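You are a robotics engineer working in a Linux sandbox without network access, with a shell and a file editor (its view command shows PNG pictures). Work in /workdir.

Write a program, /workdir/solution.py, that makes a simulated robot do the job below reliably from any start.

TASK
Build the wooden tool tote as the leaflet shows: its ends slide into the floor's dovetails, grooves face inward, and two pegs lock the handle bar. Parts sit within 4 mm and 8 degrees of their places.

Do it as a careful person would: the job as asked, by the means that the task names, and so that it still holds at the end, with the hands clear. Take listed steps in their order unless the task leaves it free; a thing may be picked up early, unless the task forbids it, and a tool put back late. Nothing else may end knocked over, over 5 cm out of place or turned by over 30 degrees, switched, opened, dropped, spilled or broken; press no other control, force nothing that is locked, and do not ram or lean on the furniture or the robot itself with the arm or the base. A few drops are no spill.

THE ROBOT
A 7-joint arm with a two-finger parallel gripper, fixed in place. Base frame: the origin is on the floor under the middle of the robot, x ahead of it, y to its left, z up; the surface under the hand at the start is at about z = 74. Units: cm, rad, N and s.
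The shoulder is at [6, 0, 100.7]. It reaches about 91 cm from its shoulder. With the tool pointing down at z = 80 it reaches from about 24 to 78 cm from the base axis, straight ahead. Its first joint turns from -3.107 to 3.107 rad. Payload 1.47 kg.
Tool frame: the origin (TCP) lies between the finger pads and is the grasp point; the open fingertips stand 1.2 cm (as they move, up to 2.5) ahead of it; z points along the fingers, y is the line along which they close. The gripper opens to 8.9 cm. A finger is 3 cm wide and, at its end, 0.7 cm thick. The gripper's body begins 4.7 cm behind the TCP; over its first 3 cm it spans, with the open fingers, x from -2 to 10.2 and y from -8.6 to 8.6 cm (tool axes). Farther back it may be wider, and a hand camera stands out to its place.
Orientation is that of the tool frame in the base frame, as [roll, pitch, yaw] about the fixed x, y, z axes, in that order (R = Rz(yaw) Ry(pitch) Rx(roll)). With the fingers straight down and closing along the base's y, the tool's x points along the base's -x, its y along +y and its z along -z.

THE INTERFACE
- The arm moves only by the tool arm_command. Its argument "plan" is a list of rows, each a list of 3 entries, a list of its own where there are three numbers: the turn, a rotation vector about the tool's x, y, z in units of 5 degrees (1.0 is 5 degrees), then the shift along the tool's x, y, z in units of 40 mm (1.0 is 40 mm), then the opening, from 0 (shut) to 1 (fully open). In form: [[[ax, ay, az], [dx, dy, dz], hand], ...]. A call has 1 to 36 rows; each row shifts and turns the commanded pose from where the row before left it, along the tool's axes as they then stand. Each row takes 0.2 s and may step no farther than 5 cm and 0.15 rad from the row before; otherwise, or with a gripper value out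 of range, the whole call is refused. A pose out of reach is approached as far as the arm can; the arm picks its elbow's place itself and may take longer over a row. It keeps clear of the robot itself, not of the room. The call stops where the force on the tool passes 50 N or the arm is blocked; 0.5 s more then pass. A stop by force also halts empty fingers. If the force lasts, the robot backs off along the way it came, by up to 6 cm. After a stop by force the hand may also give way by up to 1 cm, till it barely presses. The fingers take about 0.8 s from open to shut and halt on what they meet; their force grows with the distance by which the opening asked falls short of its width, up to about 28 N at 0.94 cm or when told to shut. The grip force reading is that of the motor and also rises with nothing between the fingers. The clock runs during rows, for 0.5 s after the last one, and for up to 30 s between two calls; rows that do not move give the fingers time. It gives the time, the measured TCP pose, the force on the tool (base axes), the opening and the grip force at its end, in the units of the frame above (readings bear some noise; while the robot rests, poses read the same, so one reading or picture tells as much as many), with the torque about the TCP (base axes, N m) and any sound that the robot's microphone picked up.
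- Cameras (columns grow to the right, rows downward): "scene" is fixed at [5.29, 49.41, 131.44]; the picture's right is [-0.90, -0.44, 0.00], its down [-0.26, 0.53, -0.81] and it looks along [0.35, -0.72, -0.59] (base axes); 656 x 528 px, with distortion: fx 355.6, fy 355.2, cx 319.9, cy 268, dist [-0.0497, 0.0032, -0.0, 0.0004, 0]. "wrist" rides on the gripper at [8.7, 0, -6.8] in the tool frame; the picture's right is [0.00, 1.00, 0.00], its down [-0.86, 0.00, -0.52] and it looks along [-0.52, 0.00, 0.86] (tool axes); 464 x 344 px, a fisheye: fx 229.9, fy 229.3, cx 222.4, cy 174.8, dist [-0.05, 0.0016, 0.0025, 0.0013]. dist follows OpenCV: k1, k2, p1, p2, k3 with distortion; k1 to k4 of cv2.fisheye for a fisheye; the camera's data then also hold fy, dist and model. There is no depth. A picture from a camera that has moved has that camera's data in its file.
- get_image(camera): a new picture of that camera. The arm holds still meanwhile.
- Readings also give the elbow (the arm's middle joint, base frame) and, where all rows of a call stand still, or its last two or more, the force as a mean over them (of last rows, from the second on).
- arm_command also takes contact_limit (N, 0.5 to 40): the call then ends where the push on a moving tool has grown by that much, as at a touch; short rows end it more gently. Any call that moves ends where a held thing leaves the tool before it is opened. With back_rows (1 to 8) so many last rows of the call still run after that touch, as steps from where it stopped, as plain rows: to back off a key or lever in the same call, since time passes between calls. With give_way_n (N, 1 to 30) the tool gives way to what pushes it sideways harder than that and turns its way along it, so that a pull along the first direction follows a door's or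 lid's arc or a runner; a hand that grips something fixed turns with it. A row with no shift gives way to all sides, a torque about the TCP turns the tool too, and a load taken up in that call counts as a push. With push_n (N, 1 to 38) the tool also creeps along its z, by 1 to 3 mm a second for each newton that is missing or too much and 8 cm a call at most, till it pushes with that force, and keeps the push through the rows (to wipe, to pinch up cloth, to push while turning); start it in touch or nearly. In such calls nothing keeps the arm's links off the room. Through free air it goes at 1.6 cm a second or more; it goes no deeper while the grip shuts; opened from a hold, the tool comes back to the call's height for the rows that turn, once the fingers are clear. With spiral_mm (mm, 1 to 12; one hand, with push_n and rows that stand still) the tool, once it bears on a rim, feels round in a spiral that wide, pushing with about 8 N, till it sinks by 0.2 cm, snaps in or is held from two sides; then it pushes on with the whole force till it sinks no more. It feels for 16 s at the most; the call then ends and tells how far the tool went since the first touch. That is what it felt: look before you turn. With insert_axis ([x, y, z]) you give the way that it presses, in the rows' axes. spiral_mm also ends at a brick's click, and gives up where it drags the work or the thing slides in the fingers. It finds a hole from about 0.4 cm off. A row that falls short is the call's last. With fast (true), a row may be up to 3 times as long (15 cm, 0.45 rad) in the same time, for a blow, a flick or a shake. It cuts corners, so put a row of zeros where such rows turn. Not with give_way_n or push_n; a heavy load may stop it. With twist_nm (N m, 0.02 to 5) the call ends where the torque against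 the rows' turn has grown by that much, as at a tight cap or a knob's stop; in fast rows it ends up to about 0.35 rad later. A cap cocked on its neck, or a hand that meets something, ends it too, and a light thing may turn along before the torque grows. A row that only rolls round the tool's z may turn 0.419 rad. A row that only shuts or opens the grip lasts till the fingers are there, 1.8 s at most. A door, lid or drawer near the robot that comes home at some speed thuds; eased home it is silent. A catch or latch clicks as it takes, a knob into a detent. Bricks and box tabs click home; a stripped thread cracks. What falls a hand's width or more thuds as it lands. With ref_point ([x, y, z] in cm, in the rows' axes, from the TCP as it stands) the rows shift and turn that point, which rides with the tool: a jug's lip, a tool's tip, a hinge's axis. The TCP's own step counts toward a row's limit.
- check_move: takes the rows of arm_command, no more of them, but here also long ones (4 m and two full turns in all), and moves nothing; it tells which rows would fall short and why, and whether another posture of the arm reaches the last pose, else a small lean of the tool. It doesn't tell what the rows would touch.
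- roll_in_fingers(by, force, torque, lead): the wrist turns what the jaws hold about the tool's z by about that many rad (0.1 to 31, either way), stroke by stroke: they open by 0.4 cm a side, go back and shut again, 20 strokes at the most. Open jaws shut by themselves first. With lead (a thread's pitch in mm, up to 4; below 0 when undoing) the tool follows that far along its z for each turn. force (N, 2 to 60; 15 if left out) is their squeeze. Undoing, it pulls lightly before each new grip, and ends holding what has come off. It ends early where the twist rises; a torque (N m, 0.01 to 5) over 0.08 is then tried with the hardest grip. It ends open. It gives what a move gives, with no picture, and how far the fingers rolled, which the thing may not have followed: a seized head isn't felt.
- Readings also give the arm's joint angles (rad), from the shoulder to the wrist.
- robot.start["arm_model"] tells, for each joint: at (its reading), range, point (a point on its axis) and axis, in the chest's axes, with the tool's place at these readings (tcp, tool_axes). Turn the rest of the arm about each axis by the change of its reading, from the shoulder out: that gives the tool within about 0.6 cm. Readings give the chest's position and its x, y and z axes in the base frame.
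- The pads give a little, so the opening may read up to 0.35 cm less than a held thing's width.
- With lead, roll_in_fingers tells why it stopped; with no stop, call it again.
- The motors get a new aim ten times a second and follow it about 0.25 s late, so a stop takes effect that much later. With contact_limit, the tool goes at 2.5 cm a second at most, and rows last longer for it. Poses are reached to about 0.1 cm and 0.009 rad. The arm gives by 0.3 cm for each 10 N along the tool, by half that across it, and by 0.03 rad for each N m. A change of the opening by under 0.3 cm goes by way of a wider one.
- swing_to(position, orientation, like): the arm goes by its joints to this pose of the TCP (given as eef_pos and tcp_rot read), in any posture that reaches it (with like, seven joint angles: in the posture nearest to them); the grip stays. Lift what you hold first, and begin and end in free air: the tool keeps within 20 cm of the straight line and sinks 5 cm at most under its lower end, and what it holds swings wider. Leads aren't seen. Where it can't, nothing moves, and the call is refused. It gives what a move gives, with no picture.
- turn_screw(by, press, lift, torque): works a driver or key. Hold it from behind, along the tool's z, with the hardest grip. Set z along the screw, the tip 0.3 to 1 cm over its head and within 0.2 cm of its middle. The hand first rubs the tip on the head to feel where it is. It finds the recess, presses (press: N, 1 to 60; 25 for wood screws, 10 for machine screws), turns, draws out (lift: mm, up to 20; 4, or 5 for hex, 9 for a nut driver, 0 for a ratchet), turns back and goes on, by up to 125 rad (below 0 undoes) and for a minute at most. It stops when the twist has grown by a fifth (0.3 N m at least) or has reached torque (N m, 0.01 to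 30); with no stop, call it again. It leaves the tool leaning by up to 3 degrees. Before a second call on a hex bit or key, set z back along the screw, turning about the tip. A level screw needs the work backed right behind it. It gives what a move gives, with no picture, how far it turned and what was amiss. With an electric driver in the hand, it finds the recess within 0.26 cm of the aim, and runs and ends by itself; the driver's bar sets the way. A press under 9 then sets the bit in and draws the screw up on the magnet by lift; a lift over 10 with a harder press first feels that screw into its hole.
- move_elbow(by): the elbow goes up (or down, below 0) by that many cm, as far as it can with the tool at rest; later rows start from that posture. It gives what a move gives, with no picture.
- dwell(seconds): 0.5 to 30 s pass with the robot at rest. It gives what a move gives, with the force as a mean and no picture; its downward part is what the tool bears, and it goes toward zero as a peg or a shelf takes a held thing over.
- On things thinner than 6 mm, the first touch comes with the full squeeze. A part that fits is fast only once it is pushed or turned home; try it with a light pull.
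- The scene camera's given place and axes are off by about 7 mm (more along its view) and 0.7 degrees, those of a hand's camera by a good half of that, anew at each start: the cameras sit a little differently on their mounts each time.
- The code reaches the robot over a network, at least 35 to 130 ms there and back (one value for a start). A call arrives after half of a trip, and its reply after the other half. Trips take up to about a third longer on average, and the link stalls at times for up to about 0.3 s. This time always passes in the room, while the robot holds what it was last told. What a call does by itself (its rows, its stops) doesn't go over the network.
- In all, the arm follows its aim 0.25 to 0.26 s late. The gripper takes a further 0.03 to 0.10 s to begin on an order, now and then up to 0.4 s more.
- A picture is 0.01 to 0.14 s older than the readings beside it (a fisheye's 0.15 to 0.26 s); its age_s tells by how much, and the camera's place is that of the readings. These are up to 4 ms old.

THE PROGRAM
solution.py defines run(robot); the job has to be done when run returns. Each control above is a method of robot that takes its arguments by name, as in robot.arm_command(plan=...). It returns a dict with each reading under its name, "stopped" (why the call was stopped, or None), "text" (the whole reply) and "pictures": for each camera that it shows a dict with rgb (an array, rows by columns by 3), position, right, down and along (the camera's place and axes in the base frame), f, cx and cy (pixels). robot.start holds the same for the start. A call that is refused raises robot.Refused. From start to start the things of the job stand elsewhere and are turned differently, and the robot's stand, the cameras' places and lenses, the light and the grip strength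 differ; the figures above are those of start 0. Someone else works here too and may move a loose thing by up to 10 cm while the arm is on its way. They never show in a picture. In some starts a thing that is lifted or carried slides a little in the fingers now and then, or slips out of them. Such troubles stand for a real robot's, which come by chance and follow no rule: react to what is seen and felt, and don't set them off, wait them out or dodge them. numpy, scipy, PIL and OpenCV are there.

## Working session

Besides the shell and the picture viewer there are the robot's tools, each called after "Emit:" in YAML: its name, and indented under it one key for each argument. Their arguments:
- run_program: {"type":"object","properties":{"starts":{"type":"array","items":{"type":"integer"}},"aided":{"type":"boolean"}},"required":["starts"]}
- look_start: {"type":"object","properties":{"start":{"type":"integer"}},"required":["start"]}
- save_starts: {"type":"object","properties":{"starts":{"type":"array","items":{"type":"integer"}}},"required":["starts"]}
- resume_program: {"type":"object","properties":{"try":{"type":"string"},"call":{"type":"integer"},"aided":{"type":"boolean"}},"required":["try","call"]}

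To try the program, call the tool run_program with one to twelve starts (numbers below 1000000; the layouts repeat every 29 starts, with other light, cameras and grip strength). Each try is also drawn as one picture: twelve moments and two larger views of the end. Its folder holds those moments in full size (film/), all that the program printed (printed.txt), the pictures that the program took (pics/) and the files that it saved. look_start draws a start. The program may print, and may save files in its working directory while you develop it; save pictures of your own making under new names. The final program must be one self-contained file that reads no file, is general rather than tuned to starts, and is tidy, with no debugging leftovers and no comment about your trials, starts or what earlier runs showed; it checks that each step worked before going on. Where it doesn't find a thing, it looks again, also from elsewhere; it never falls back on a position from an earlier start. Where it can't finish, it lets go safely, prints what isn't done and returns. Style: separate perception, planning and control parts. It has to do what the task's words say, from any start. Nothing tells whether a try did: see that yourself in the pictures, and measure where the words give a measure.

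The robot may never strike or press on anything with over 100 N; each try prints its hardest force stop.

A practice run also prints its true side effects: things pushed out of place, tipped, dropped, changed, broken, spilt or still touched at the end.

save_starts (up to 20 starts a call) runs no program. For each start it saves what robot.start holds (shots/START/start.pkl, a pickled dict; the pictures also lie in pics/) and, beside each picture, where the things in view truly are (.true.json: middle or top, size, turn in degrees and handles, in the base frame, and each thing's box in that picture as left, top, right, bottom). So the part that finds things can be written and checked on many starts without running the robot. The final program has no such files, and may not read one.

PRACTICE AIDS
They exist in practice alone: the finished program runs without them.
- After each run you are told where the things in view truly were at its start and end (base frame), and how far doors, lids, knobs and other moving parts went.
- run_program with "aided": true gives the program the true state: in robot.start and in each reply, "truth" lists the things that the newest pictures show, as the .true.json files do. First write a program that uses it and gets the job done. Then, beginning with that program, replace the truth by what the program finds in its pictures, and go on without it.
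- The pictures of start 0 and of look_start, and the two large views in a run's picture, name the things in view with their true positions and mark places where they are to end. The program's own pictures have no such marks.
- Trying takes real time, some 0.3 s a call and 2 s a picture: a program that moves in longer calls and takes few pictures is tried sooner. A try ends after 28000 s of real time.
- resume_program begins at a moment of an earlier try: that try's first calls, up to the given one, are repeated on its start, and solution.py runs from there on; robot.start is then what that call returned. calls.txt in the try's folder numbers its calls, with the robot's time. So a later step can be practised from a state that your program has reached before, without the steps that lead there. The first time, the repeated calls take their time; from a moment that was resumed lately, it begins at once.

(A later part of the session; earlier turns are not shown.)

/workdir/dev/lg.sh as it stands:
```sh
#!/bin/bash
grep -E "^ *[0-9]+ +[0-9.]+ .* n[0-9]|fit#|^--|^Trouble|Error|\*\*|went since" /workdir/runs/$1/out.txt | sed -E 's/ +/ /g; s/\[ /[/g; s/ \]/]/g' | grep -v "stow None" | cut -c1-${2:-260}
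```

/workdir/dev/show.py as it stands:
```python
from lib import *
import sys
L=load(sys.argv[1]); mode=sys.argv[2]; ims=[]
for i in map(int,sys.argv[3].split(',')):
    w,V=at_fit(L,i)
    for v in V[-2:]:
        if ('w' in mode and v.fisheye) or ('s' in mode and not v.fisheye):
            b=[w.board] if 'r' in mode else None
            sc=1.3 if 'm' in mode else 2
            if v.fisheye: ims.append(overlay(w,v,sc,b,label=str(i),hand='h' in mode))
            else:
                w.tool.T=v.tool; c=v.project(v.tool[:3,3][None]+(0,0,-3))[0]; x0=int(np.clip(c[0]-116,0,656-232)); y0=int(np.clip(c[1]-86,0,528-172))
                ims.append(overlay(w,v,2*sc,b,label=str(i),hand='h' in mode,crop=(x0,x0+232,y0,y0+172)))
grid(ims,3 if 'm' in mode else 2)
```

```bash
cd /workdir; cat src/2_perception.py
```

```text
# ======================================================================================
# Perception
# ======================================================================================

# How far a frame may be off, as three shifts and three turns in its own axes.
ANYHOW = (0.7, 0.7, 0.7, 0.1, 0.1, 0.1)
NUDGED = (0.3, 0.3, 0.03, 0.0005, 0.0005, 0.006)
SEATED = (0.15, 0.15, 0.02, 0.005, 0.01, 0.01)
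TILTED = (0.1, 0.08, 0.02, 0.003, 0.05, 0.003)
IN_STOPS = (0.04, 0.04, 0.004, 0.0005, 0.0005, 0.002)
IN_PLAY = (0.06, 0.06, 0.02, 0.003, 0.003, 0.002)
HELD_FAST = (0.03, 0.03, 0.02, 0.002, 0.002, 0.002)
STEADY = (0.05, 0.05, 0.05, 0.001, 0.001, 0.001)
SLID = (0.2, 0.03, 0.6, 0.002, 0.06, 0.002)

MODEL_ERROR = 0.09     # an edge that is seen within this distance, or within a pixel, counts as confirmed
LEAST_SLIDE = 0.27     # a smaller slide in the fingers cannot be told from the parts' rounded corners
LINE_WORTH = 3.0       # the points along one straight edge err together, so they count as this many at most


# The share of a body's edges that pictures confirm, and the amount confirmed less twice the amount denied.
Support = collections.namedtuple("Support", "share balance")

# A pose at which a part may lie, its support, and whether it would rest on something there.
Finding = collections.namedtuple("Finding", "rests balance share T")


def vertical_axes(T):
    return np.abs(T[2, :3]) > 0.9999


def resting(T):
    """How far a loose part at this pose on the board may be off. One that lies level only shifts and swivels."""
    upright = vertical_axes(T)
    if not upright.any():
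        return 0.3, 0.3, 0.3, 0.02, 0.02, 0.02
    return (*np.where(upright, 0.004, 0.3), *np.where(upright, 0.02, 0.001))


def lengthwise(part):
    """Poses along a long part, most of whose edges match wherever it is taken to be along them."""
    return [part.T @ shift(x) for x in np.linspace(-10.5, 10.5, 31) if part.shape.size[0] > 20]


def slid(grip, tool):
    """Poses of the grip frame in which the held part has sunk and swivelled between the pads."""
    down = unit(-tool[2, :3] * (1, 0, 1))
    return [shift(*(far * down)) @ grip.T @ turn("y", angle)
            for far, angle in itertools.product((0, 0.3, 0.6, 1, 1.5, 2.2, 3), range(-12, 13, 4))]


def levelled(T, shape, axis):
    """The pose turned about the shape's middle till one of its axes is vertical."""
    up, middle = np.copysign(1, T[2, axis]) * T[:3, axis], shift(*apply(T, shape.middle))
    tilt = unit(np.cross(up, (0, 0, 1))) * np.arccos(min(up[2], 1))
    return middle @ from_vector(np.r_[0, 0, 0, tilt]) @ inverse(middle) @ T


def settled(T, shape, degrees=10):
    """The pose made level and set on the nearest level surface, if it is so within the angle."""
    if np.abs(T[2, :3]).max() < np.cos(np.radians(degrees)):
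        return T
    T = levelled(T, shape, np.argmax(np.abs(T[2, :3])))
    rise = min(np.array(LEVELS) - apply(T, shape.corners)[:, 2].min(), key=abs)
    return shift(z=rise) @ T if abs(rise) < 0.3 else T


class Frame:
    """A pose given in a parent frame, and the shape that stands there, if any."""

    def __init__(self, T, parent=None, shape=None, name=""):
        self.T, self.parent, self.shape, self.name = T, parent, shape, name

    def chain(self):
        return (self.parent.chain() if self.parent else []) + [self]

    def world(self):
        return self.parent.world() @ self.T if self.parent else self.T

    def attach(self, parent):
        self.T, self.parent = inverse(parent.world()) @ self.world(), parent


class Camera(Frame):
    """A camera's frame, and by how many pixels its bright patches spread into dark ones."""
    spread = 0.0


def camera_pose(picture):
    U, _, V = np.linalg.svd(np.array([picture["right"], picture["down"], picture["along"]]).T)
    return pose(picture["position"], U @ V)


class View:
    """One picture, with the frame of its camera and the hand as it then stood."""

    def __init__(self, picture, camera, tool, opening):
        self.camera, self.tool = camera, tool
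        self.focal = np.array([picture["f"], picture["fy"]])
        self.centre = np.array([picture["cx"], picture["cy"]])
        self.dist = np.array(picture["dist"], float)
        self.fisheye = picture["model"] == "fisheye"
        self.hand = hand_shape(round(opening, 1), with_camera=not self.fisheye)
        self.rgb = picture["rgb"].astype(np.float32)
        self.tone = 16 * np.sqrt(self.rgb + 4)
        self.size = np.array(self.rgb.shape[1::-1])
        self.woodness = self._woodness()

    def _woodness(self):
        """From 0 for grey, blue or green to 1 for the colours of wood."""
        red, green, blue = cv2.split(np.log(cv2.GaussianBlur(self.rgb, (0, 0), 0.8) + 6))
        warm, rosy = red - blue, red - green
        grey = (np.abs(warm) < 0.3) & (green > 3.6) & (green < 5.4)
        warm, rosy = warm - np.median(warm[grey]), rosy - np.median(rosy[grey])
        return np.clip((warm - 0.12) / 0.15, 0, 1) * np.clip(rosy / 0.06, 0, 1)

    def pixels(self, q):
        """Projects points given in the camera's frame."""
        k, r = self.dist, np.hypot(q[..., 0], q[..., 1]) + 1e-9
        if self.fisheye:
            t = np.minimum(np.arctan2(r, q[..., 2]), 1.5)
            bent = t * np.polyval([k[3], k[2], k[1], k[0], 1], t * t)
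            return q[..., :2] * (bent / r)[..., None] * self.focal + self.centre
        z = np.maximum(q[..., 2], 0.5 * r)
        x, y = q[..., 0] / z, q[..., 1] / z
        r2 = x * x + y * y
        gain = np.polyval([k[4], k[1], k[0], 1], r2)
        return np.stack([x * gain + 2 * k[2] * x * y + k[3] * (r2 + 2 * x * x),
                         y * gain + 2 * k[3] * x * y + k[2] * (r2 + 2 * y * y)], -1) * self.focal + self.centre

    def project(self, points):
        return self.pixels(apply(inverse(self.camera.world()), points))

    def covers(self, uv):
        inside = np.all((uv > 4) & (uv < self.size - 5), axis=-1)
        return inside & (np.linalg.norm(uv - self.centre, axis=-1) < 0.95 * self.focal[0]) if self.fisheye else inside

    def sample(self, image, uv):
        """The image at pixel positions, given as an array of rows, columns and 2."""
        return cv2.remap(image, uv.astype(np.float32), None, cv2.INTER_CUBIC, borderMode=cv2.BORDER_REPLICATE)

    def nearest(self, image, uv):
        at = np.clip(np.rint(uv).astype(int), 0, self.size - 1)
        return image[at[..., 1], at[..., 0]]


class Edges:
    """The edge points of one body that a view should show, and where it does show them."""

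    def __init__(self, view, body, index):
        self.view, self.body = view, body
        self.points, self.lines = body.shape.points[index], body.shape.lines[index]
        T = body.world()
        self.uv = view.project(apply(T, self.points))
        step = view.project(apply(T, self.points + body.shape.steps[index])) - self.uv
        self.along = unit(step)
        self.normal = self.along[:, ::-1] * (1, -1)
        self.weight = np.minimum(np.linalg.norm(step, axis=1) / 5, 1)
        distance = np.linalg.norm(apply(T, self.points) - view.camera.world()[:3, 3], axis=1)
        self.slack = np.maximum(MODEL_ERROR * view.focal[0] / distance, 1)
        self.seen = self.uv
        self.found = np.zeros(len(index), bool)

    def search(self, reach):
        """Finds the strongest step in colour across each edge, within so many pixels."""
        s = np.arange(-reach - 1, reach + 1.01, 0.5)
        line = self.uv[:, None] + s[:, None] * self.normal[:, None]
        profile = sum(self.view.sample(self.view.tone, line + o * self.along[:, None]) for o in (-1.3, 0, 1.3)) / 3
        change = profile[:, 2:] - profile[:, :-2]
        grey = change.mean(2, keepdims=True)
        g = np.linalg.norm(grey + 2 * (change - grey), axis=2)
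        peaks = g[:, 1:-1] * (g[:, 1:-1] >= np.maximum(g[:, 2:], g[:, :-2]))
        i = (np.sqrt(peaks) * np.exp(-0.5 * (s[2:-2] / reach) ** 2)).argmax(1)
        rows = np.arange(len(g))
        a, b, c = g[rows, i], g[rows, i + 1], g[rows, i + 2]
        offset = s[i + 2] + np.clip(0.25 * (a - c) / np.minimum(a - 2 * b + c, -1e-6), -0.5, 0.5)
        light = (profile ** 2).mean(2)
        after, before = light[rows, np.minimum(i + 6, len(s) - 1)], light[rows, np.maximum(i - 2, 0)]
        self.contrast = (after - before) / (after + before)
        self.seen = self.uv + (offset + self.view.camera.spread * self.contrast)[:, None] * self.normal
        self.found = peaks[rows, i] > 5
        self.strength = np.minimum(peaks[rows, i] / 15, 1)

    def misses(self):
        return ((self.view.project(apply(self.body.world(), self.points)) - self.seen) * self.normal).sum(1)

    def slopes(self, frame):
        """How the misses change with a small motion of the frame, in its own axes."""
        sign = (frame in self.body.chain()) - (frame in self.view.camera.chain())
        if not sign:
            return None
        F = frame.world()
        p = apply(self.body.world(), self.points)
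        ahead = self.view.project(p[None] + 1e-3 * F[:3, :3].T[:, None]) - self.view.project(p)
        g = 1e3 * (ahead * self.normal).sum(2).T
        return sign * np.c_[g, np.cross(apply(inverse(F), p), g)]


class World:
    """What is known of the board, the parts and the cameras, and the means to match it with pictures."""

    def __init__(self):
        self.kit = Frame(shift(z=TABLE_Z + BOARD_THICKNESS))
        self.tool = Frame(pose())
        self.grip = Frame(pose(), self.tool, name="grip")
        self.wrist_camera = Camera(CAMERA_MOUNT, self.tool)
        self.scene_camera = None
        self.board = Frame(pose(), self.kit, BOARD, "board")
        self.fittings = Frame(pose(), self.kit, FITTINGS, "fittings")
        self.floor = Frame(pose(), self.kit, FLOOR, "floor")
        self.parts = {name: Frame(T, self.kit, shape, name) for name, (shape, T) in RACKS.items()}
        self.missing = set()

    def bodies(self):
        return [b for b in (self.board, self.fittings, self.floor, *self.parts.values()) if b not in self.missing]

    def place_of(self, frame):
        """A frame's pose on the board."""
        return inverse(self.kit.T) @ frame.world()

    def room(self, without, leeway=0.0):
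        """The free space that is left by all known bodies but one and by the leaflet, set back by the leeway."""
        solids = [(body.shape, self.place_of(body)) for body in self.bodies() if body is not without]
        return Room(-BOARD_THICKNESS, solids + [(LEAFLET_SPACE, shift(y=leeway))])

    def view(self, picture, tool, opening):
        if picture["model"] != "fisheye":
            self.scene_camera = self.scene_camera or Camera(camera_pose(picture))
            return View(picture, self.scene_camera, tool, opening)
        finer_axes = camera_pose(picture)[:3, :3] @ CAMERA_MOUNT[:3, :3].T
        return View(picture, self.wrist_camera, pose(tool[:3, 3], finer_axes), opening)

    def in_sight(self, view, points, blockers):
        """Which points, given in the base frame, the view shows."""
        self.tool.T = view.tool
        eye = view.camera.world()[:3, 3]
        index = np.flatnonzero(view.covers(view.project(points)))
        for solid, T, grow in [(view.hand, view.tool, 0.12)] + [(b.shape, b.world(), -0.015) for b in blockers]:
            back = inverse(T)
            index = index[~solid.hides(apply(back, points[index]), apply(back, eye), grow)]
        return index

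    def edges(self, view, bodies, reach):
        """Looks for the bodies' edges near where they should be."""
        self.tool.T = view.tool
        result = []
        for body in bodies:
            index = self.in_sight(view, apply(body.world(), body.shape.points), self.bodies())
            if len(index):
                result.append(Edges(view, body, index))
                result[-1].search(reach)
        if result and reach <= 3:
            self._mute_crowded(result)
        return result

    @staticmethod
    def _mute_crowded(edges):
        """Edges that run side by side within a few pixels blur into one."""
        uv, normal = np.vstack([e.uv for e in edges]), np.vstack([e.normal for e in edges])
        i, j = cKDTree(uv).query_pairs(4.0, output_type="ndarray").T
        apart = np.abs(((uv[i] - uv[j]) * normal[i]).sum(1))
        close = (apart > 0.4) & (apart < 2.5) & (np.abs((normal[i] * normal[j]).sum(1)) > 0.9)
        scale = np.ones(len(uv))
        scale[np.r_[i[close], j[close]]] = 0.1
        for e, part in zip(edges, np.split(scale, np.cumsum([len(e.uv) for e in edges])[:-1])):
            e.weight = e.weight * part

    def fit(self, views, free, bodies=None, reaches=(6, 3, 2), expected=None):
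        """Moves the free frames till the bodies' edges lie on those in the views.

        free gives each frame's uncertainty about its expected pose: three shifts and three turns in
        its own axes. Returns the support that the views give to each body.
        """
        frames = list(free)
        prior = [(expected or {}).get(f, f.T) for f in frames]
        stiffness = 1 / np.concatenate([free[f] for f in frames]) ** 2
        for reach in reaches:
            matches = [e for view in views for e in self.edges(view, bodies or self.bodies(), reach)]
            rows = [self._equations(e, frames) for e in matches]
            if not rows:
                break
            J, miss, weight = (np.concatenate(column) for column in zip(*rows))
            away = np.concatenate([to_vector(inverse(T) @ f.T) for T, f in zip(prior, frames)])
            step = np.zeros(len(away))
            for softness in np.geomspace(reach / 2, reach / 5, 8):
                w = weight / (1 + ((miss + J @ step) / softness) ** 2) / 0.6 ** 2
                step = -np.linalg.solve((J.T * w) @ J + np.diag(stiffness), (J.T * w) @ miss + stiffness * away)
            for f, change in zip(frames, step.reshape(-1, 6)):
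                f.T = f.T @ from_vector(change)
        return self._support(matches)

    def refit(self, views, frame, part, uncertainty, starts, gain=0.0):
        """Matches a part's edges anew from several poses of a frame, in case they have caught on the wrong ones.

        The best match is kept if it raises the share of confirmed edges by the gain. Returns the part's support.
        """
        start = frame.T
        old = self._support([e for view in views for e in self.edges(view, [part], 2)])[part]
        matches = []
        for T, reaches in itertools.product(starts, ((8, 4, 2, 2), (3, 2))):
            frame.T = T
            matches.append((self.fit(views, {frame: uncertainty}, [part], reaches)[part], frame.T))
        new, T = max(matches, key=lambda match: match[0].balance - 3 * gap(start, match[1]), default=(old, start))
        support, frame.T = (new, T) if new.balance > old.balance + 6 and new.share > old.share + gain else (old, start)
        return support

    def follow_slide(self, views, part, suspect):
        """Moves the grip frame after a held part that has slid, if the edges that a slide displaces bear that out.

        It takes little evidence where a slide is suspected, and much where the part would not have sunk.
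        Tells whether it has slid.
        """
        def height():
            return apply(views[0].tool @ self.grip.T @ part.T, part.shape.middle)[2]

        def confirmed():
            matches = []
            for e in (e for view in views for e in self.edges(view, [part], 2)):
                e.weight = e.weight * np.minimum(((e.slopes(self.grip) * SLID) ** 2).sum(1) / (2 * e.slack) ** 2, 1)
                matches.append(e)
            return self._support(matches)[part].share

        start, top, before = self.grip.T, height(), confirmed()
        if suspect or before < 0.9:
            self.refit(views, self.grip, part, SLID, slid(self.grip, views[0].tool))
            gain = 0.03 if suspect else 0.1 if height() < top - 0.15 else 0.2
            if confirmed() < before + gain or gap(start, self.grip.T) < LEAST_SLIDE:
                self.grip.T = start
        return self.grip.T is not start

    def lean_of(self, end, views):
        """How far the window of a seated end is off its slot; 0 where the views show too little of it."""
        seated = end.T
        tilted = [seated @ turn("y", angle) for angle in np.linspace(-9, 9, 13)]
        support = self.refit(views, end, end, TILTED, tilted, gain=0.1)
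        window, end.T = apply(end.T, (0, 0, WINDOW_Z[1])), seated
        return abs(abs(window[0]) - SLOT_X) if support.balance > 15 else 0.0

    def _equations(self, edges, frames):
        self.tool.T = edges.view.tool
        slopes = [edges.slopes(f) for f in frames]
        J = np.hstack([np.zeros((len(edges.uv), 6)) if s is None else s for s in slopes])
        weight = edges.weight * edges.found * edges.strength
        shared_error = np.bincount(edges.lines, weight)[edges.lines] / LINE_WORTH
        return J, edges.misses(), weight / (1 + shared_error)

    def _support(self, matches):
        totals = {}
        for e in matches:
            self.tool.T = e.view.tool
            good = e.found & (np.abs(e.misses()) < e.slack)
            totals[e.body] = totals.get(e.body, 0) + np.array([e.weight @ good, e.weight.sum()])
        support = collections.defaultdict(lambda: Support(0.0, 0.0))
        for body, (good, total) in totals.items():
            support[body] = Support(good / (total + 2), good - 2 * (total - good))
        return support

    def learn_spread(self, views):
        """Measures how far the camera of these views puts edges to their dark side."""
        matches = [e for view in views for e in self.edges(view, self.bodies(), 2)]
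        shifted = total = 0.0
        for e in matches:
            self.tool.T = e.view.tool
            miss = e.misses()
            weight = e.weight * e.found * (np.abs(miss) < 1.2) * e.contrast
            shifted, total = shifted + weight @ miss, total + weight @ e.contrast
        views[0].camera.spread += shifted / (total + 5)

    def guess_kit(self, views):
        """The board's pose that best explains where the views show wood, and how well it does."""
        heights, z = np.arange(0.6, 14, 1.8), self.kit.T[2, 3]

        def lattice(reach):
            axis = np.arange(-reach, reach + 1.0)
            return np.stack(np.meshgrid(heights, axis, axis, indexing="ij")[::-1], -1)

        cells = lattice(42)
        wooden = [b for b in self.bodies() if b is not self.board and b.shape is not BAR]
        distance = np.min([b.shape.distance(apply(inverse(b.T), cells)) for b in wooden], axis=0)
        wood = distance < 0.3
        bare = (distance > 1.5) & (BOARD.distance(cells) < 1)
        pattern = (wood / wood.sum() - bare / bare.sum()).astype(np.float32)

        room, evidence = lattice(120) + (0, 0, z), 0
        for view in views:
            self.tool.T = view.tool
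            uv = view.project(room)
            evidence = evidence + (view.nearest(view.woodness, uv) - 0.3) * view.covers(uv) / len(views)
        evidence = evidence.astype(np.float32)

        def best_at(angle):
            M = cv2.getRotationMatrix2D((42, 42), -float(angle), 1)
            score = sum(cv2.matchTemplate(e, cv2.warpAffine(p, M, p.shape), cv2.TM_CCORR)
                        for e, p in zip(evidence, pattern))
            y, x = np.unravel_index(score.argmax(), score.shape)
            return score[y, x], x - 78.0, y - 78.0, angle

        rough = max(best_at(angle) for angle in range(0, 360, 5))[3]
        score, x, y, angle = max(best_at(angle) for angle in rough + np.arange(-4, 4.1, 0.5))
        return score, shift(x, y, z) @ turn("z", angle)


class Clues:
    """What a view shows that no known body explains, mapped onto the board's plane as seen from the camera."""
    CORNER, PIXEL, SIZE, BINS = np.array([-56.0, -34.0]), 0.2, np.array([560, 340]), 8

    def __init__(self, world, view):
        plane = np.moveaxis(np.indices(self.SIZE), 0, -1) * self.PIXEL + self.CORNER
        plane = np.dstack([plane, np.zeros(self.SIZE)])
        rays = apply(world.kit.T, plane.reshape(-1, 3))

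        def mask(index):
            return ndimage.binary_erosion(np.isin(np.arange(len(rays)), index).reshape(self.SIZE))

        in_view = mask(world.in_sight(view, rays, []))
        bare = mask(world.in_sight(view, rays, [body for body in world.bodies() if body is not world.board]))
        self.eye = world.place_of(view.camera)[:3, 3]
        uv = view.project(rays).reshape(*self.SIZE, 2)
        wood = 2 * view.nearest(view.woodness, uv) - 1
        self.wood = bare * np.where(BOARD.distance(plane) < 2, wood, np.minimum(wood, 0))

        tone = view.sample(view.tone, uv)
        du, dv = (cv2.Sobel(tone, cv2.CV_32F, *order) / 4 for order in ((0, 1), (1, 0)))
        strength = np.minimum(np.sqrt((du ** 2 + dv ** 2).sum(2)) / 40, 1)
        direction = np.arctan2(2 * (du * dv).sum(2), (du ** 2 - dv ** 2).sum(2)) / 2 + np.pi / 2
        known = np.zeros((self.BINS, *self.SIZE), bool)
        for body in world.bodies():
            index = world.in_sight(view, apply(body.world(), body.shape.points), world.bodies())
            T, points, steps = world.place_of(body), body.shape.points[index], body.shape.steps[index]
            known[self._edge_cells(apply(T, points), apply(T, points + steps))] = True
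        known = ndimage.maximum_filter(known, (3, 4, 4), mode="wrap")
        self.edges = np.array([strength * np.maximum(np.cos(2 * (direction - k * np.pi / self.BINS)), 0) ** 3
                               for k in range(self.BINS)]) * ~known
        self.edges = (ndimage.gaussian_filter(self.edges, (0, 0.8, 0.8)) - 0.15) * in_view * ~known

    def _spots(self, points):
        rays = points - self.eye
        return (self.eye[:2] + rays[..., :2] * self.eye[2] / np.maximum(-rays[..., 2:], 1) - self.CORNER) / self.PIXEL

    def _cells(self, spots):
        return tuple(np.moveaxis(np.clip((spots + 0.5).astype(int), 0, self.SIZE - 1), -1, 0))

    def _edge_cells(self, points, next_points):
        spots = self._spots(points)
        step = self._spots(next_points) - spots
        bins = np.rint(np.arctan2(step[..., 1], step[..., 0]) * self.BINS / np.pi).astype(int) % self.BINS
        return (bins, *self._cells(spots))

    def wood_at(self, points):
        """1 where the view shows new wood, -1 where it shows none, 0 where it cannot tell."""
        return self.wood[self._cells(self._spots(points))]

    def scores(self, T, shape, surface):
        """How much of the new wood and the new edges a shape would account for at each of the poses."""
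        eye = np.einsum("nji,nj->ni", T[:, :3, :3], self.eye - T[:, :3, 3])
        points, normals = surface
        area = np.maximum((unit(eye[:, None] - points) * normals).sum(-1), 0) / np.linalg.norm(normals, axis=1).sum()
        some = slice(None, None, max(1, len(shape.points) // 90))
        ends = shape.points[some], shape.points[some] + shape.steps[some]
        facing = np.einsum("npd,pfd->npf", eye[:, None] - ends[0], shape.faces[some]).max(-1) > 0
        edges = self.edges[self._edge_cells(apply(T, ends[0]), apply(T, ends[1]))]
        return (self.wood_at(apply(T, points)) * area).sum(1) + (edges * facing).mean(1)


class Search:
    """Finds a missing part however it lies, given views and some poses that it had lately."""

    def __init__(self, world, part, views, trail):
        self.world, self.part, self.views, self.trail = world, part, views, np.array(trail)
        self.room = world.room(part)
        self.random = np.random.default_rng(len(views))
        self.surface = part.shape.surface(100)
        self.hull = np.vstack([self.surface[0], part.shape.corners[::3]])
        self.clues = [Clues(world, view) for view in views if view.fisheye]

    def _scores(self, T):
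        afloat_or_sunk = np.maximum(np.abs(self.room.clearance(T, self.hull, order=0)) - 0.3, 0)
        return np.mean([c.scores(T, self.part.shape, self.surface) for c in self.clues], axis=0) - 0.04 * afloat_or_sunk

    def _guesses(self, count):
        """Resting poses at new wood or near the trail, turned as on the trail or with some face about level."""
        random, shape = self.random, self.part.shape

        def scatter(*sizes):
            return random.normal(size=(count, 3)) * random.choice(sizes, (count, 1))

        cells = np.mgrid[-40:40:0.7, -19:17:0.7, 0.3:12:0.7].reshape(3, -1).T
        odds = np.maximum(sum(c.wood_at(cells) for c in self.clues) - 1, 1e-6) ** 2
        at_wood = cells[random.choice(len(cells), count, p=odds / odds.sum())]
        trail = self.trail[random.integers(len(self.trail), size=count)]
        near_trail = apply(trail, [shape.middle])[:, 0] + scatter(1, 4)
        level = (Rotation.from_rotvec(np.outer(random.uniform(0, 2 * np.pi, count), (0, 0, 1)))
                 * Rotation.create_group("O")[random.integers(24, size=count)])
        kept, from_wood = random.random((2, count, 1)) < np.array([0.3, 0.5])[:, None, None]
        rotations = Rotation.from_matrix(np.where(kept[..., None], trail[:, :3, :3], level.as_matrix()))
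        rotations = Rotation.from_rotvec(scatter(0.01, 0.1, 0.5)) * rotations
        anchors = np.where(from_wood, self.hull[random.integers(len(self.hull), size=count)], shape.middle)
        positions = np.where(from_wood, at_wood, near_trail) - rotations.apply(anchors)
        return self.room.lowered(poses(positions, rotations), self.hull)

    def _climb(self, T, tries=30):
        """Improves each pose by ever smaller random steps; returns them with the best first."""
        shape, count = self.part.shape, len(T) * tries
        for size in np.geomspace(1, 0.06, 22):
            steps = self.random.normal(size=(count, 6)) * size * (self.random.random((count, 6)) < 0.5)
            steps[::tries] = 0
            moves = poses(steps[:, :3], Rotation.from_rotvec(steps[:, 3:] * 2.5 / shape.size.max()))
            trials = np.repeat(T, tries, axis=0) @ shift(*shape.middle) @ moves @ shift(*-shape.middle)
            scores = self._scores(trials).reshape(len(T), tries)
            T = trials[np.arange(len(T)) * tries + scores.argmax(1)]
        return T[np.argsort(-scores.max(1))]

    def _candidates(self):
        shape, guesses = self.part.shape, self._guesses(40000)
        scores = np.concatenate([self._scores(batch) for batch in np.split(guesses, 40)])
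        flips = [pose()] + [shape.turned(axis, 180) for axis in "xyz"]
        found = []
        for T in self._climb(guesses[np.argsort(-scores)[:60]]):
            if len(found) < 20 and all(gap(T, other) > 1.5 for other in found):
                found += [T @ flip for flip in flips]
        return found + [T @ shape.turned("x", 90) for T in found[::4] if shape is BAR]

    def _tried(self, T, uncertainty, reaches=(7, 4, 3, 2)):
        """Matches the part's edges from a pose."""
        part = self.part
        part.T = T
        support = self.world.fit(self.views, {part: uncertainty}, [part], reaches)[part]
        return Finding(abs(self.room.clearance(part.T, part.shape.skin)) < 0.35, support.balance, support.share, part.T)

    def run(self, likely):
        """Tries the best candidates and the likely poses; keeps the best and tells whether it convinces.

        A level pose is preferred to a tilted one that the pictures do not support clearly better.
        """
        world, part, merit = self.world, self.part, operator.attrgetter("rests", "balance")
        part.parent = world.kit
        world.missing.discard(part)
        findings = sorted((self._tried(T, ANYHOW) for T in self._candidates() + likely), key=merit)
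        part.T = findings[-1].T
        world.refit(self.views, part, part, ANYHOW, lengthwise(part))
        best = self._tried(part.T, ANYHOW)
        starts = [settled(T, part.shape, 20) for T in [finding.T for finding in (best, *findings[-8:])] + likely]
        level = [self._tried(T, resting(T), reaches) for T in starts if vertical_axes(T).any()
                 for reaches in ((7, 4, 3, 2), (3, 2))]
        rivals = [finding for finding in level if finding.rests and finding.balance > 0.55 * best.balance
                  and (finding.share > best.share - 0.04 or finding.balance > best.balance - 4)]
        best = max(rivals, key=merit, default=best)
        part.T = best.T
        if not (best.rests and best.share > 0.7 and best.balance > 8):
            world.missing.add(part)
        return part not in world.missing
```

```bash
cd /workdir/dev; python3 show.py 30_193 wsm 104,107,117,120,123,126
```

```text
(no output)
```

View /workdir/dev/sheet.png

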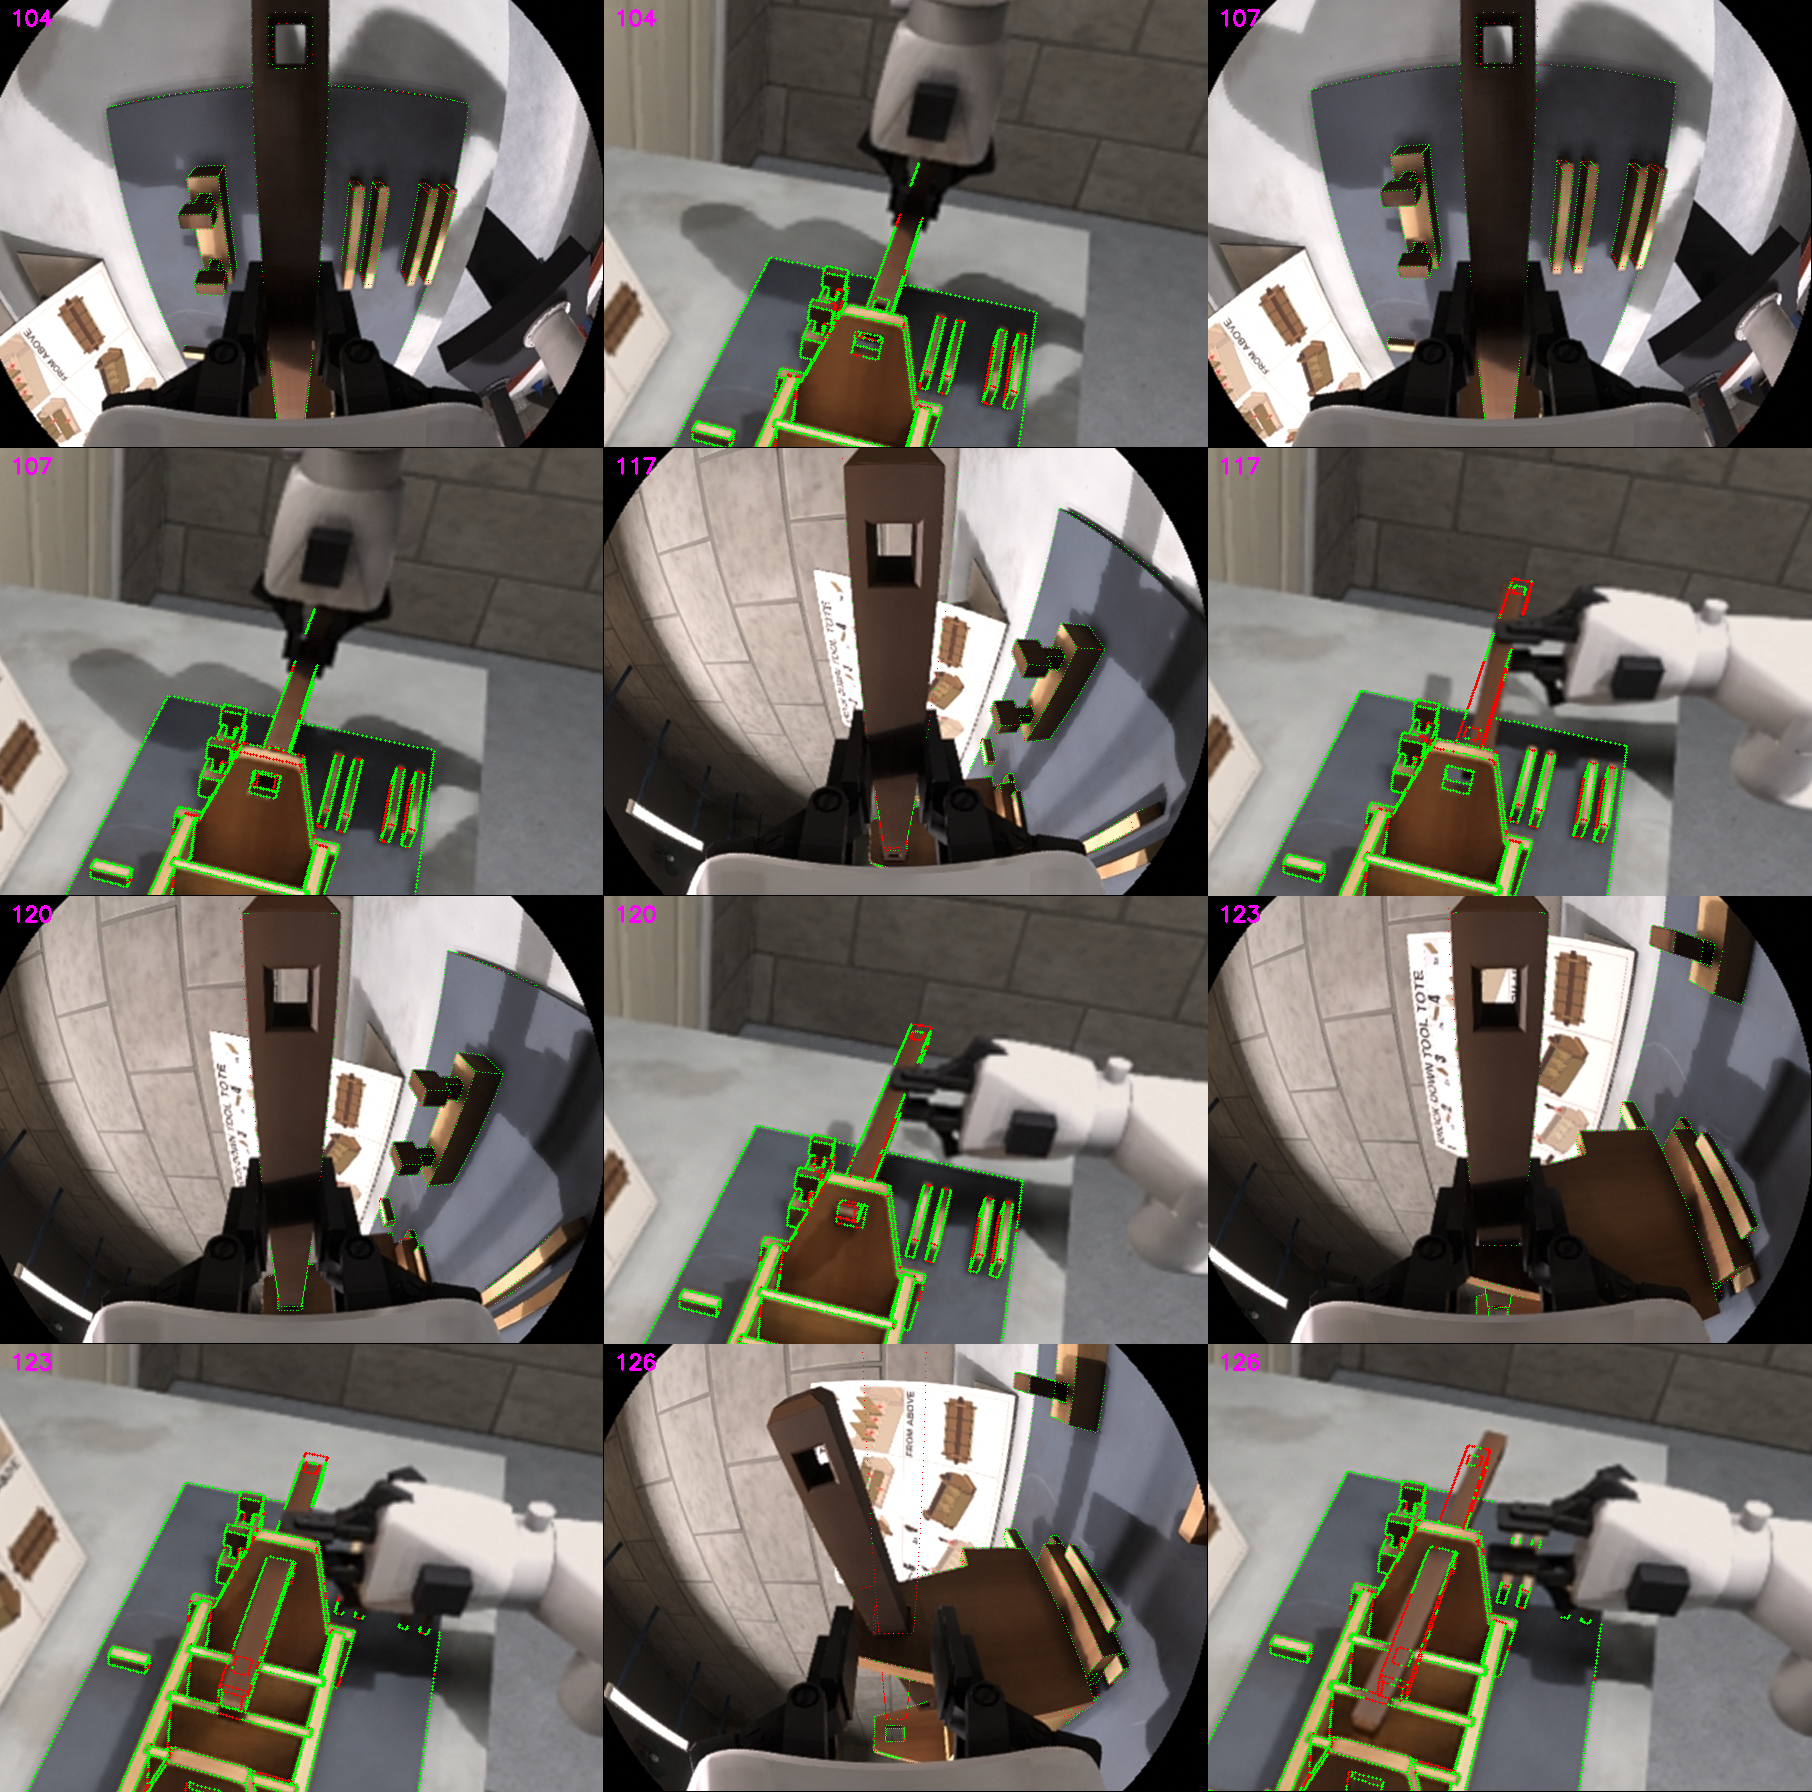

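```bash
cd /workdir; dev/lg.sh 030_start190 190 | sed -n '/choose first end/,$p' | grep -v "hover<look_from" | head -110
```

```text
** choose first end exact w1.2 (-20.0 -7.0 11.6 f90 t0,0) -> (11.5 -0.0 12.6 f90 t0,-0) checks 1 0.5s
 19 64.1 hover<approach n17 at [-20.07 -6.93 18.68] e[-0.08 0.07 0.07 | -1 -1 -1] F [-0.2 0. 0.5] M [-0.02 0.02 0.] w 2.49 
 fit#23 inspect kit[-0.05 -0.03 0.00 | -0 -0 -1] first end [0.01 -0.02 -0.00 | -0 0 2] s0.90 b59 floor s0.96 fit s0.92
 21 68.8 pick<advance n19 at [-19.97 -7.01 11.59] e[-0.01 0.01 -0.02 | -3 -1 -1] F [-0.7 0.4 0.4] M [-0. -0. -0.01] w 2.49 co=5 
 22 70.0 set_opening<grip n1 at [-19.97 -7.01 11.6] e[-0.01 0.01 -0.01 | -1 -1 -1] F [-0.7 -0. 0.1] M [0.01 -0.01 -0.02] w 1.19 
 23 73.3 carry<advance n13 at [-19.96 -6.98 16.65] e[0.01 0.03 0.04 | -1 -1 -1] F [0.6 -0.3 -1.2] M [0.01 0.01 -0.01] w 1.19 co=8 
 24 85.8 carry<advance n36 at [8.1 -6.95 16.58] e[-2.23 2.53 0.85 | -2 -0 1] F [0.2 0.3 -0.] M [-0.01 -0.05 -0.02] w 0.02 co=4 stopped in row 31: TOUCH 
Trouble with the first end: it slipped in the fingers.
 fit#27 take_stock kit[0.04 0.05 -0.01 | -0 -0 1] floor s0.89 fit s0.93
** search#28 first end True mid [3.962 -8.177 1.824] up [-0.984 0.176 0.013] head 91 s0.92 b264 10s
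** choose first end exact None checks 0 0.0s
** choose first end stow w6.0 (10.1 -8.0 4.1 f6 t10,14) -> (-17.8 -7.0 13.6 f180 t-0,-75) checks 1 0.3s
 35 111.3 hover<approach n13 at [10.2 -8.52 6.06] e[0.02 -0.14 -0.02 | -1 4 -2] F [0.1 -0.5 0.] M [0.01 -0.02 0.03] w 7.24 
 fit#30 inspect kit[0.02 0.00 0.02 | 0 0 -0] first end [16.69 -1.82 1.72 | 66 1557 209] s0.89 b87 floor s0.94 fit s0.91
 37 114.0 pick<stow n9 at [10.06 -7.92 4.2] e[-0.04 0.06 0.05 | -3 0 -6] F [0.4 1. -0.] M [0.01 -0.01 -0.01] w 7.24 co=5 
 38 115.2 set_opening<grip n1 at [10.37 -7.56 5.01] e[0.27 0.42 0.86 | 11 -7 -11] F [0.6 0.7 -0.2] M [0.01 -0.03 -0.02] w 1.19 stopped in row 1: the force on the tool passed its limit at 50 
 39 116.5 set_opening<pick n1 at [10.34 -7.48 5.03] e[-0.03 0.08 0.02 | 5 3 -1] F [0.5 -0.5 1.9] M [-0.03 0.02 -0.01] w 7.29 {'stops so far': '1, the hardest at 50 N'} 
 40 117.5 pick<stow n2 at [10.08 -8.29 6.11] e[-0.05 0.04 -0.01 | 3 3 -3] F [0.4 -0.6 0.] M [-0.03 0.02 -0.02] w 7.29 {'stops so far': '1, the hardest at 50 N'} 
Trouble with the first end: the fingers did not get hold of it.
 fit#34 take_stock kit[-0.03 -0.02 -0.02 | 0 -0 -0] floor s0.93 fit s0.94 LOW first end 0.32 -399
** search#35 first end True mid [3.447 -10.497 1.392] up [-0.984 0.175 0.036] head 93 s0.92 b258 10s
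** choose first end exact None checks 0 0.0s
** choose first end stow w6.0 (9.7 -9.3 3.7 f197 t-10,-28) -> (-17.8 -7.0 13.8 f0 t0,60) checks 1 0.3s
 51 148.1 hover<approach n31 at [9.86 -9.9 6.74] e[0.01 -0.08 0.04 | -1 2 3] F [0.9 0.9 -0.] M [-0.04 0. 0.01] w 7.29 {'stops so far': '1, the hardest at 50 N'} 
 fit#37 inspect kit[0.05 -0.07 0.06 | 0 -0 -1] first end [16.36 -5.23 1.05 | -48 1536 334] s0.88 b156 floor s0.96 fit s0.87
 53 151.1 pick<stow n11 at [9.76 -9.32 3.86] e[0.07 0.03 0.09 | -0 -2 -4] F [0.1 -0.2 -0.5] M [0.03 0.01 -0.01] w 7.29 co=5 {'stops so far': '1, the hardest at 50 N'} 
 54 153.1 set_opening<grip n1 at [9.76 -9.35 3.79] e[0.07 0.00 0.02 | 1 2 -3] F [0.1 0.5 0.7] M [-0.02 -0.04 0.01] w 0.00 {'stops so far': '1, the hardest at 50 N'} 
 55 154.6 set_opening<pick n1 at [9.75 -9.36 3.78] e[0.06 -0.01 0.01 | 3 3 -2] F [-0.2 -0.5 0.4] M [0.02 -0. -0.02] w 7.32 {'stops so far': '1, the hardest at 50 N'} 
 56 156.0 pick<stow n4 at [9.82 -9.85 6.72] e[0.01 0.01 -0.00 | 3 3 -2] F [0.1 -0.5 -0.1] M [0.01 -0.01 -0.02] w 7.32 {'stops so far': '1, the hardest at 50 N'} 
Trouble with the first end: the fingers did not get hold of it.
 fit#41 take_stock kit[-0.03 0.07 -0.05 | -0 -0 1] floor s0.92 fit s0.93 LOW first end 0.23 -513
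** search#42 first end True mid [1.925 -10.686 0.601] up [-1. 0. 0.] head 42 s0.93 b301 10s
** choose first end exact None checks 0 0.0s
** choose first end exact None checks 0 0.0s
** choose first end exact None checks 0 0.0s
** choose first end exact None checks 0 0.0s
 67 188.2 hover<approach n28 at [11.44 -10.78 5.27] e[-0.02 -0.10 0.07 | 0 1 -5] F [-0.1 -0.6 -0.3] M [0.02 -0.04 0.02] w 0.01 {'stops so far': '1, the hardest at 50 N'} 
 fit#44 inspect kit[0.04 -0.02 0.05 | 0 -0 -2] first end [15.64 -7.44 0.60 |-416 1530 416] s0.94 b170 floor s0.91 fit s0.92
 69 190.3 push<stow n7 at [11.42 -10.71 3.14] e[-0.03 0.02 -0.06 | 0 1 -2] F [-0.5 -0.1 -0.4] M [-0.02 0.01 0.01] w 0.01 co=3 {'stops so far': '1, the hardest at 50 N'} 
 70 192.5 push<stow n9 at [9.73 -10.72 3.16] e[0.77 -0.03 -0.04 | 0 1 -2] F [0.3 0.3 -0.8] M [0. 0. 0.01] w 0.01 co=6 stopped in row 8: TOUCH {'stops so far': '1, the hardest at 50 N'} 
 71 193.7 back_off<push n3 at [10.7 -10.78 3.12] e[0.08 -0.07 -0.08 | 0 1 -2] F [1.5 -0.9 -0.] M [-0.03 0.01 0.] w 0.01 {'stops so far': '1, the hardest at 50 N'} 
 72 195.6 push<stow n7 at [10.69 -10.78 6.16] e[0.07 -0.07 -0.04 | 0 -1 -1] F [0.3 -0.4 -0.4] M [-0.03 0.01 -0.02] w 0.01 {'stops so far': '1, the hardest at 50 N'} 
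 fit#48 take_stock kit[-0.05 0.02 -0.04 | -0 -0 3] floor s0.91 fit s0.95
** search#49 first end True mid [1.59 -10.681 0.6] up [-1. -0. 0.] head 19 s0.95 b341 10s
** choose first end exact None checks 0 0.0s
** choose first end exact None checks 0 0.0s
** choose first end exact None checks 0 0.0s
** choose first end exact None checks 0 0.0s
 83 227.4 hover<approach n28 at [11.11 -10.69 5.22] e[-0.01 -0.01 0.02 | 0 1 -3] F [0.6 0.8 0.8] M [-0. 0.01 -0.01] w 0.01 {'stops so far': '1, the hardest at 50 N'} 
 fit#51 inspect kit[0.04 -0.03 0.02 | 0 -0 -3] first end [15.30 -7.43 0.60 |-417 1530 417] s0.94 b177 floor s0.91 fit s0.90
 85 229.5 push<stow n7 at [11.09 -10.67 3.14] e[-0.02 0.05 -0.06 | 0 1 -1] F [0.3 -0.9 -0.5] M [0.03 0. 0.01] w 0.01 co=3 {'stops so far': '1, the hardest at 50 N'} 
 86 231.7 push<stow n9 at [9.41 -10.73 3.19] e[0.78 -0.05 -0.01 | 0 1 1] F [0.6 -0.6 0.8] M [-0.02 0.01 0.04] w 0.01 co=6 stopped in row 8: TOUCH {'stops so far': '1, the hardest at 50 N'} 
 87 232.9 back_off<push n3 at [10.33 -10.71 3.18] e[0.05 -0.01 -0.02 | 0 1 -1] F [-0.2 0.2 -0.3] M [0.01 0.01 -0.] w 0.01 {'stops so far': '1, the hardest at 50 N'} 
 88 234.6 push<stow n6 at [10.36 -10.75 6.13] e[0.08 -0.05 -0.07 | 0 1 -1] F [0.7 -0.1 0.5] M [-0. 0.03 -0.01] w 0.01 {'stops so far': '1, the hardest at 50 N'} 
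 fit#55 take_stock kit[-0.05 0.05 -0.03 | 0 0 2] floor s0.90 fit s0.95
** search#56 first end True mid [1.365 -10.686 0.601] up [-1. -0. 0.] head 22 s0.91 b288 10s
** choose first end exact None checks 0 0.0s
** choose first end exact None checks 0 0.0s
** choose first end exact None checks 0 0.0s
** choose first end exact None checks 0 0.0s
 99 262.5 hover<approach n11 at [-9.23 -10.67 5.78] e[0.01 0.01 -0.02 | -1 -1 -1] F [-0. -0.8 -0.5] M [0. 0.02 0.02] w 0.01 {'stops so far': '1, the hardest at 50 N'} 
 fit#58 inspect kit[0.01 0.01 0.01 | 0 0 1] first end [15.12 -7.43 0.60 |-416 1530 416] s0.90 b148 floor s0.97 fit s0.91
101 265.2 push<stow n10 at [-9.26 -10.62 2.77] e[-0.04 0.08 -0.02 | -1 -1 1] F [0.2 -0.1 0.6] M [0.01 -0.01 0.02] w 0.01 co=3 {'stops so far': '1, the hardest at 50 N'} 
102 267.6 push<stow n9 at [-6.67 -10.66 2.75] e[0.06 0.03 -0.04 | -1 1 -4] F [0.3 0.1 0.3] M [0.02 0.02 0.02] w 0.01 co=6 {'stops so far': '1, the hardest at 50 N'} 
103 268.7 back_off<push n3 at [-7.53 -10.64 2.74] e[0.03 0.05 -0.05 | -1 -1 -2] F [-0.4 0.3 0.5] M [-0.03 -0.01 -0.01] w 0.01 {'stops so far': '1, the hardest at 50 N'} 
104 270.7 push<stow n7 at [-7.57 -10.62 5.76] e[-0.01 0.06 -0.03 | -1 -1 -2] F [0.2 -0.2 -0.8] M [0.03 -0.03 -0.03] w 0.01 {'stops so far': '1, the hardest at 50 N'} 
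 fit#62 take_stock kit[0.01 -0.01 -0.01 | -0 0 -1] floor s0.94 fit s0.94
** search#63 first end True mid [3.233 -10.896 0.6] up [-1. 0. 0.] head 51 s0.94 b302 10s
** choose first end exact None checks 0 0.0s
** choose first end exact None checks 0 0.0s
** choose first end exact None checks 0 0.0s
** choose first end exact None checks 0 0.0s
115 306.9 hover<approach n32 at [13.07 -10.83 5.94] e[0.04 0.07 0.14 | 5 -4 -4] F [0.1 -0.1 -0.] M [0.01 -0.01 0.01] w 0.01 {'stops so far': '1, the hardest at 50 N'} 
 fit#65 inspect kit[0.03 -0.05 -0.02 | 0 0 0] first end [16.66 -7.03 0.60 |-347 1543 347] s0.94 b136 floor s0.97 fit s0.91
117 309.9 push<stow n11 at [13.1 -10.9 2.82] e[0.08 0.06 0.03 | -5 1 3] F [0.6 -0.3 0.5] M [0. 0. 0.] w 0.01 co=3 {'stops so far': '1, the hardest at 50 N'} 
118 312.3 push<stow n9 at [10.6 -10.9 2.84] e[0.07 -0.00 0.05 | -5 0 5] F [0.5 -1.1 0.2] M [-0.05 -0.01 0.01] w 0.01 co=6 {'stops so far': '1, the hardest at 50 N'} 
119 313.4 back_off<push n3 at [11.37 -10.89 2.78] e[0.01 0.03 -0.01 | -3 1 7] F [0.6 -0.5 0.7] M [-0.02 0.01 0.] w 0.01 {'stops so far': '1, the hardest at 50 N'} 
120 315.4 push<stow n7 at [11.43 -10.89 5.85] e[0.07 0.02 0.06 | 0 1 5] F [-0.7 -0.1 0.4] M [-0.01 -0.02 -0.03] w 0.01 {'stops so far': '1, the hardest at 50 N'} 
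 fit#69 take_stock kit[-0.03 0.05 0.01 | -0 -0 0] floor s0.90 fit s0.94
** search#70 first end True mid [2.711 -10.631 0.601] up [-1. -0. 0.] head 23 s0.94 b333 10s
** choose first end exact None checks 0 0.0s
** choose first end exact None checks 0 0.0s
** choose first end exact None checks 0 0.0s
** choose first end exact None checks 0 0.0s
131 344.0 hover<approach n11 at [-8.3 -10.7 5.79] e[-0.21 -0.07 -0.00 | 0 1 -5] F [-0.2 -0.2 -0.2] M [0.01 0. 0.03] w 0.01 {'stops so far': '1, the hardest at 50 N'} 
 fit#72 inspect kit[0.00 -0.00 0.01 | 0 0 -0] first end [16.43 -7.31 0.60 |-409 1532 409] s0.92 b154 floor s0.97 fit s0.89
133 346.7 push<stow n10 at [-8.02 -10.65 2.83] e[0.07 0.00 0.03 | -1 -1 -1] F [-0.1 -0.5 0.3] M [0.02 -0.01 -0.] w 0.01 co=3 {'stops so far': '1, the hardest at 50 N'} 
134 349.1 push<stow n9 at [-5.52 -10.63 2.76] e[0.07 -0.00 -0.04 | 0 1 -1] F [-0.8 0. 0.5] M [-0.02 -0.02 -0.03] w 0.01 co=6 {'stops so far': '1, the hardest at 50 N'} 
135 350.2 back_off<push n3 at [-6.42 -10.57 2.79] e[0.00 0.06 -0.01 | 0 1 -1] F [0.2 -0. -0.5] M [-0.03 -0. -0.05] w 0.01 {'stops so far': '1, the hardest at 50 N'} 
136 352.2 push<stow n7 at [-6.34 -10.64 5.81] e[0.07 -0.01 0.01 | 0 1 -1] F [0.2 -0.4 -0.5] M [0.03 0.03 -0.01] w 0.01 {'stops so far': '1, the hardest at 50 N'} 
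 fit#76 take_stock kit[0.03 -0.03 -0.01 | 0 -0 -0] floor s0.92 fit s0.94
** search#77 first end True mid [4.384 -10.908 0.6] up [-1. -0. -0.] head -149 s0.94 b296 10s
** choose first end exact None checks 0 0.0s
** choose first end exact None checks 0 0.0s
** choose first end exact None checks 0 0.0s
** choose first end exact None checks 0 0.0s
147 385.0 hover<approach n13 at [12.39 -10.9 5.91] e[-0.04 0.00 -0.11 | -3 1 1] F [-0.7 0.1 -0.4] M [-0.02 0.01 0.01] w 0.01 {'stops so far': '1, the hardest at 50 N'} 
 fit#79 inspect kit[0.03 0.05 -0.00 | 0 0 -2] first end [17.76 -7.09 0.60 |-347 1543 347] s0.85 b24 floor s0.97 fit s0.86
149 387.8 push<stow n10 at [13.5 -10.94 3.18] e[0.07 -0.02 -0.01 | -3 1 2] F [0. -0.4 0.] M [-0.01 0. 0.04] w 0.01 co=3 {'stops so far': '1, the hardest at 50 N'} 
150 390.1 push<stow n9 at [11.02 -10.95 3.14] e[0.06 -0.04 -0.05 | -3 -1 3] F [0.5 -0.7 0.7] M [-0. -0. -0.02] w 0.01 co=6 {'stops so far': '1, the hardest at 50 N'} 
151 391.3 back_off<push n3 at [11.84 -10.92 3.12] e[0.06 -0.00 -0.07 | -3 1 3] F [0. -0.6 -0.6] M [0.01 0. 0.01] w 0.01 {'stops so far': '1, the hardest at 50 N'} 
152 393.2 push<stow n7 at [11.84 -10.96 6.1] e[0.06 -0.05 -0.09 | -3 -1 3] F [-0. 0.9 -0.2] M [0.02 0.03 0.01] w 0.01 {'stops so far': '1, the hardest at 50 N'} 
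 fit#83 take_stock kit[-0.08 -0.01 0.01 | -0 0 2] floor s0.90 fit s0.95
** search#84 first end True mid [3.784 -10.63 0.601] up [-1. -0. 0.] head 28 s0.92 b308 10s
** choose first end exact None checks 0 0.0s
** choose first end exact None checks 0 0.0s
** choose first end exact None checks 0 0.0s
** choose first end exact None checks 0 0.0s
163 424.2 hover<approach n14 at [12.3 -10.58 5.59] e[0.05 0.05 -0.06 | 2 -1 -1] F [0.3 -0.2 -0.3] M [-0. -0. -0.01] w 0.01 {'stops so far': '1, the hardest at 50 N'} 
 fit#86 inspect kit[0.10 -0.03 0.01 | -0 -0 -3] first end [17.44 -7.32 0.60 |-408 1532 408] s0.68 b5 floor s0.97 fit s0.87
```

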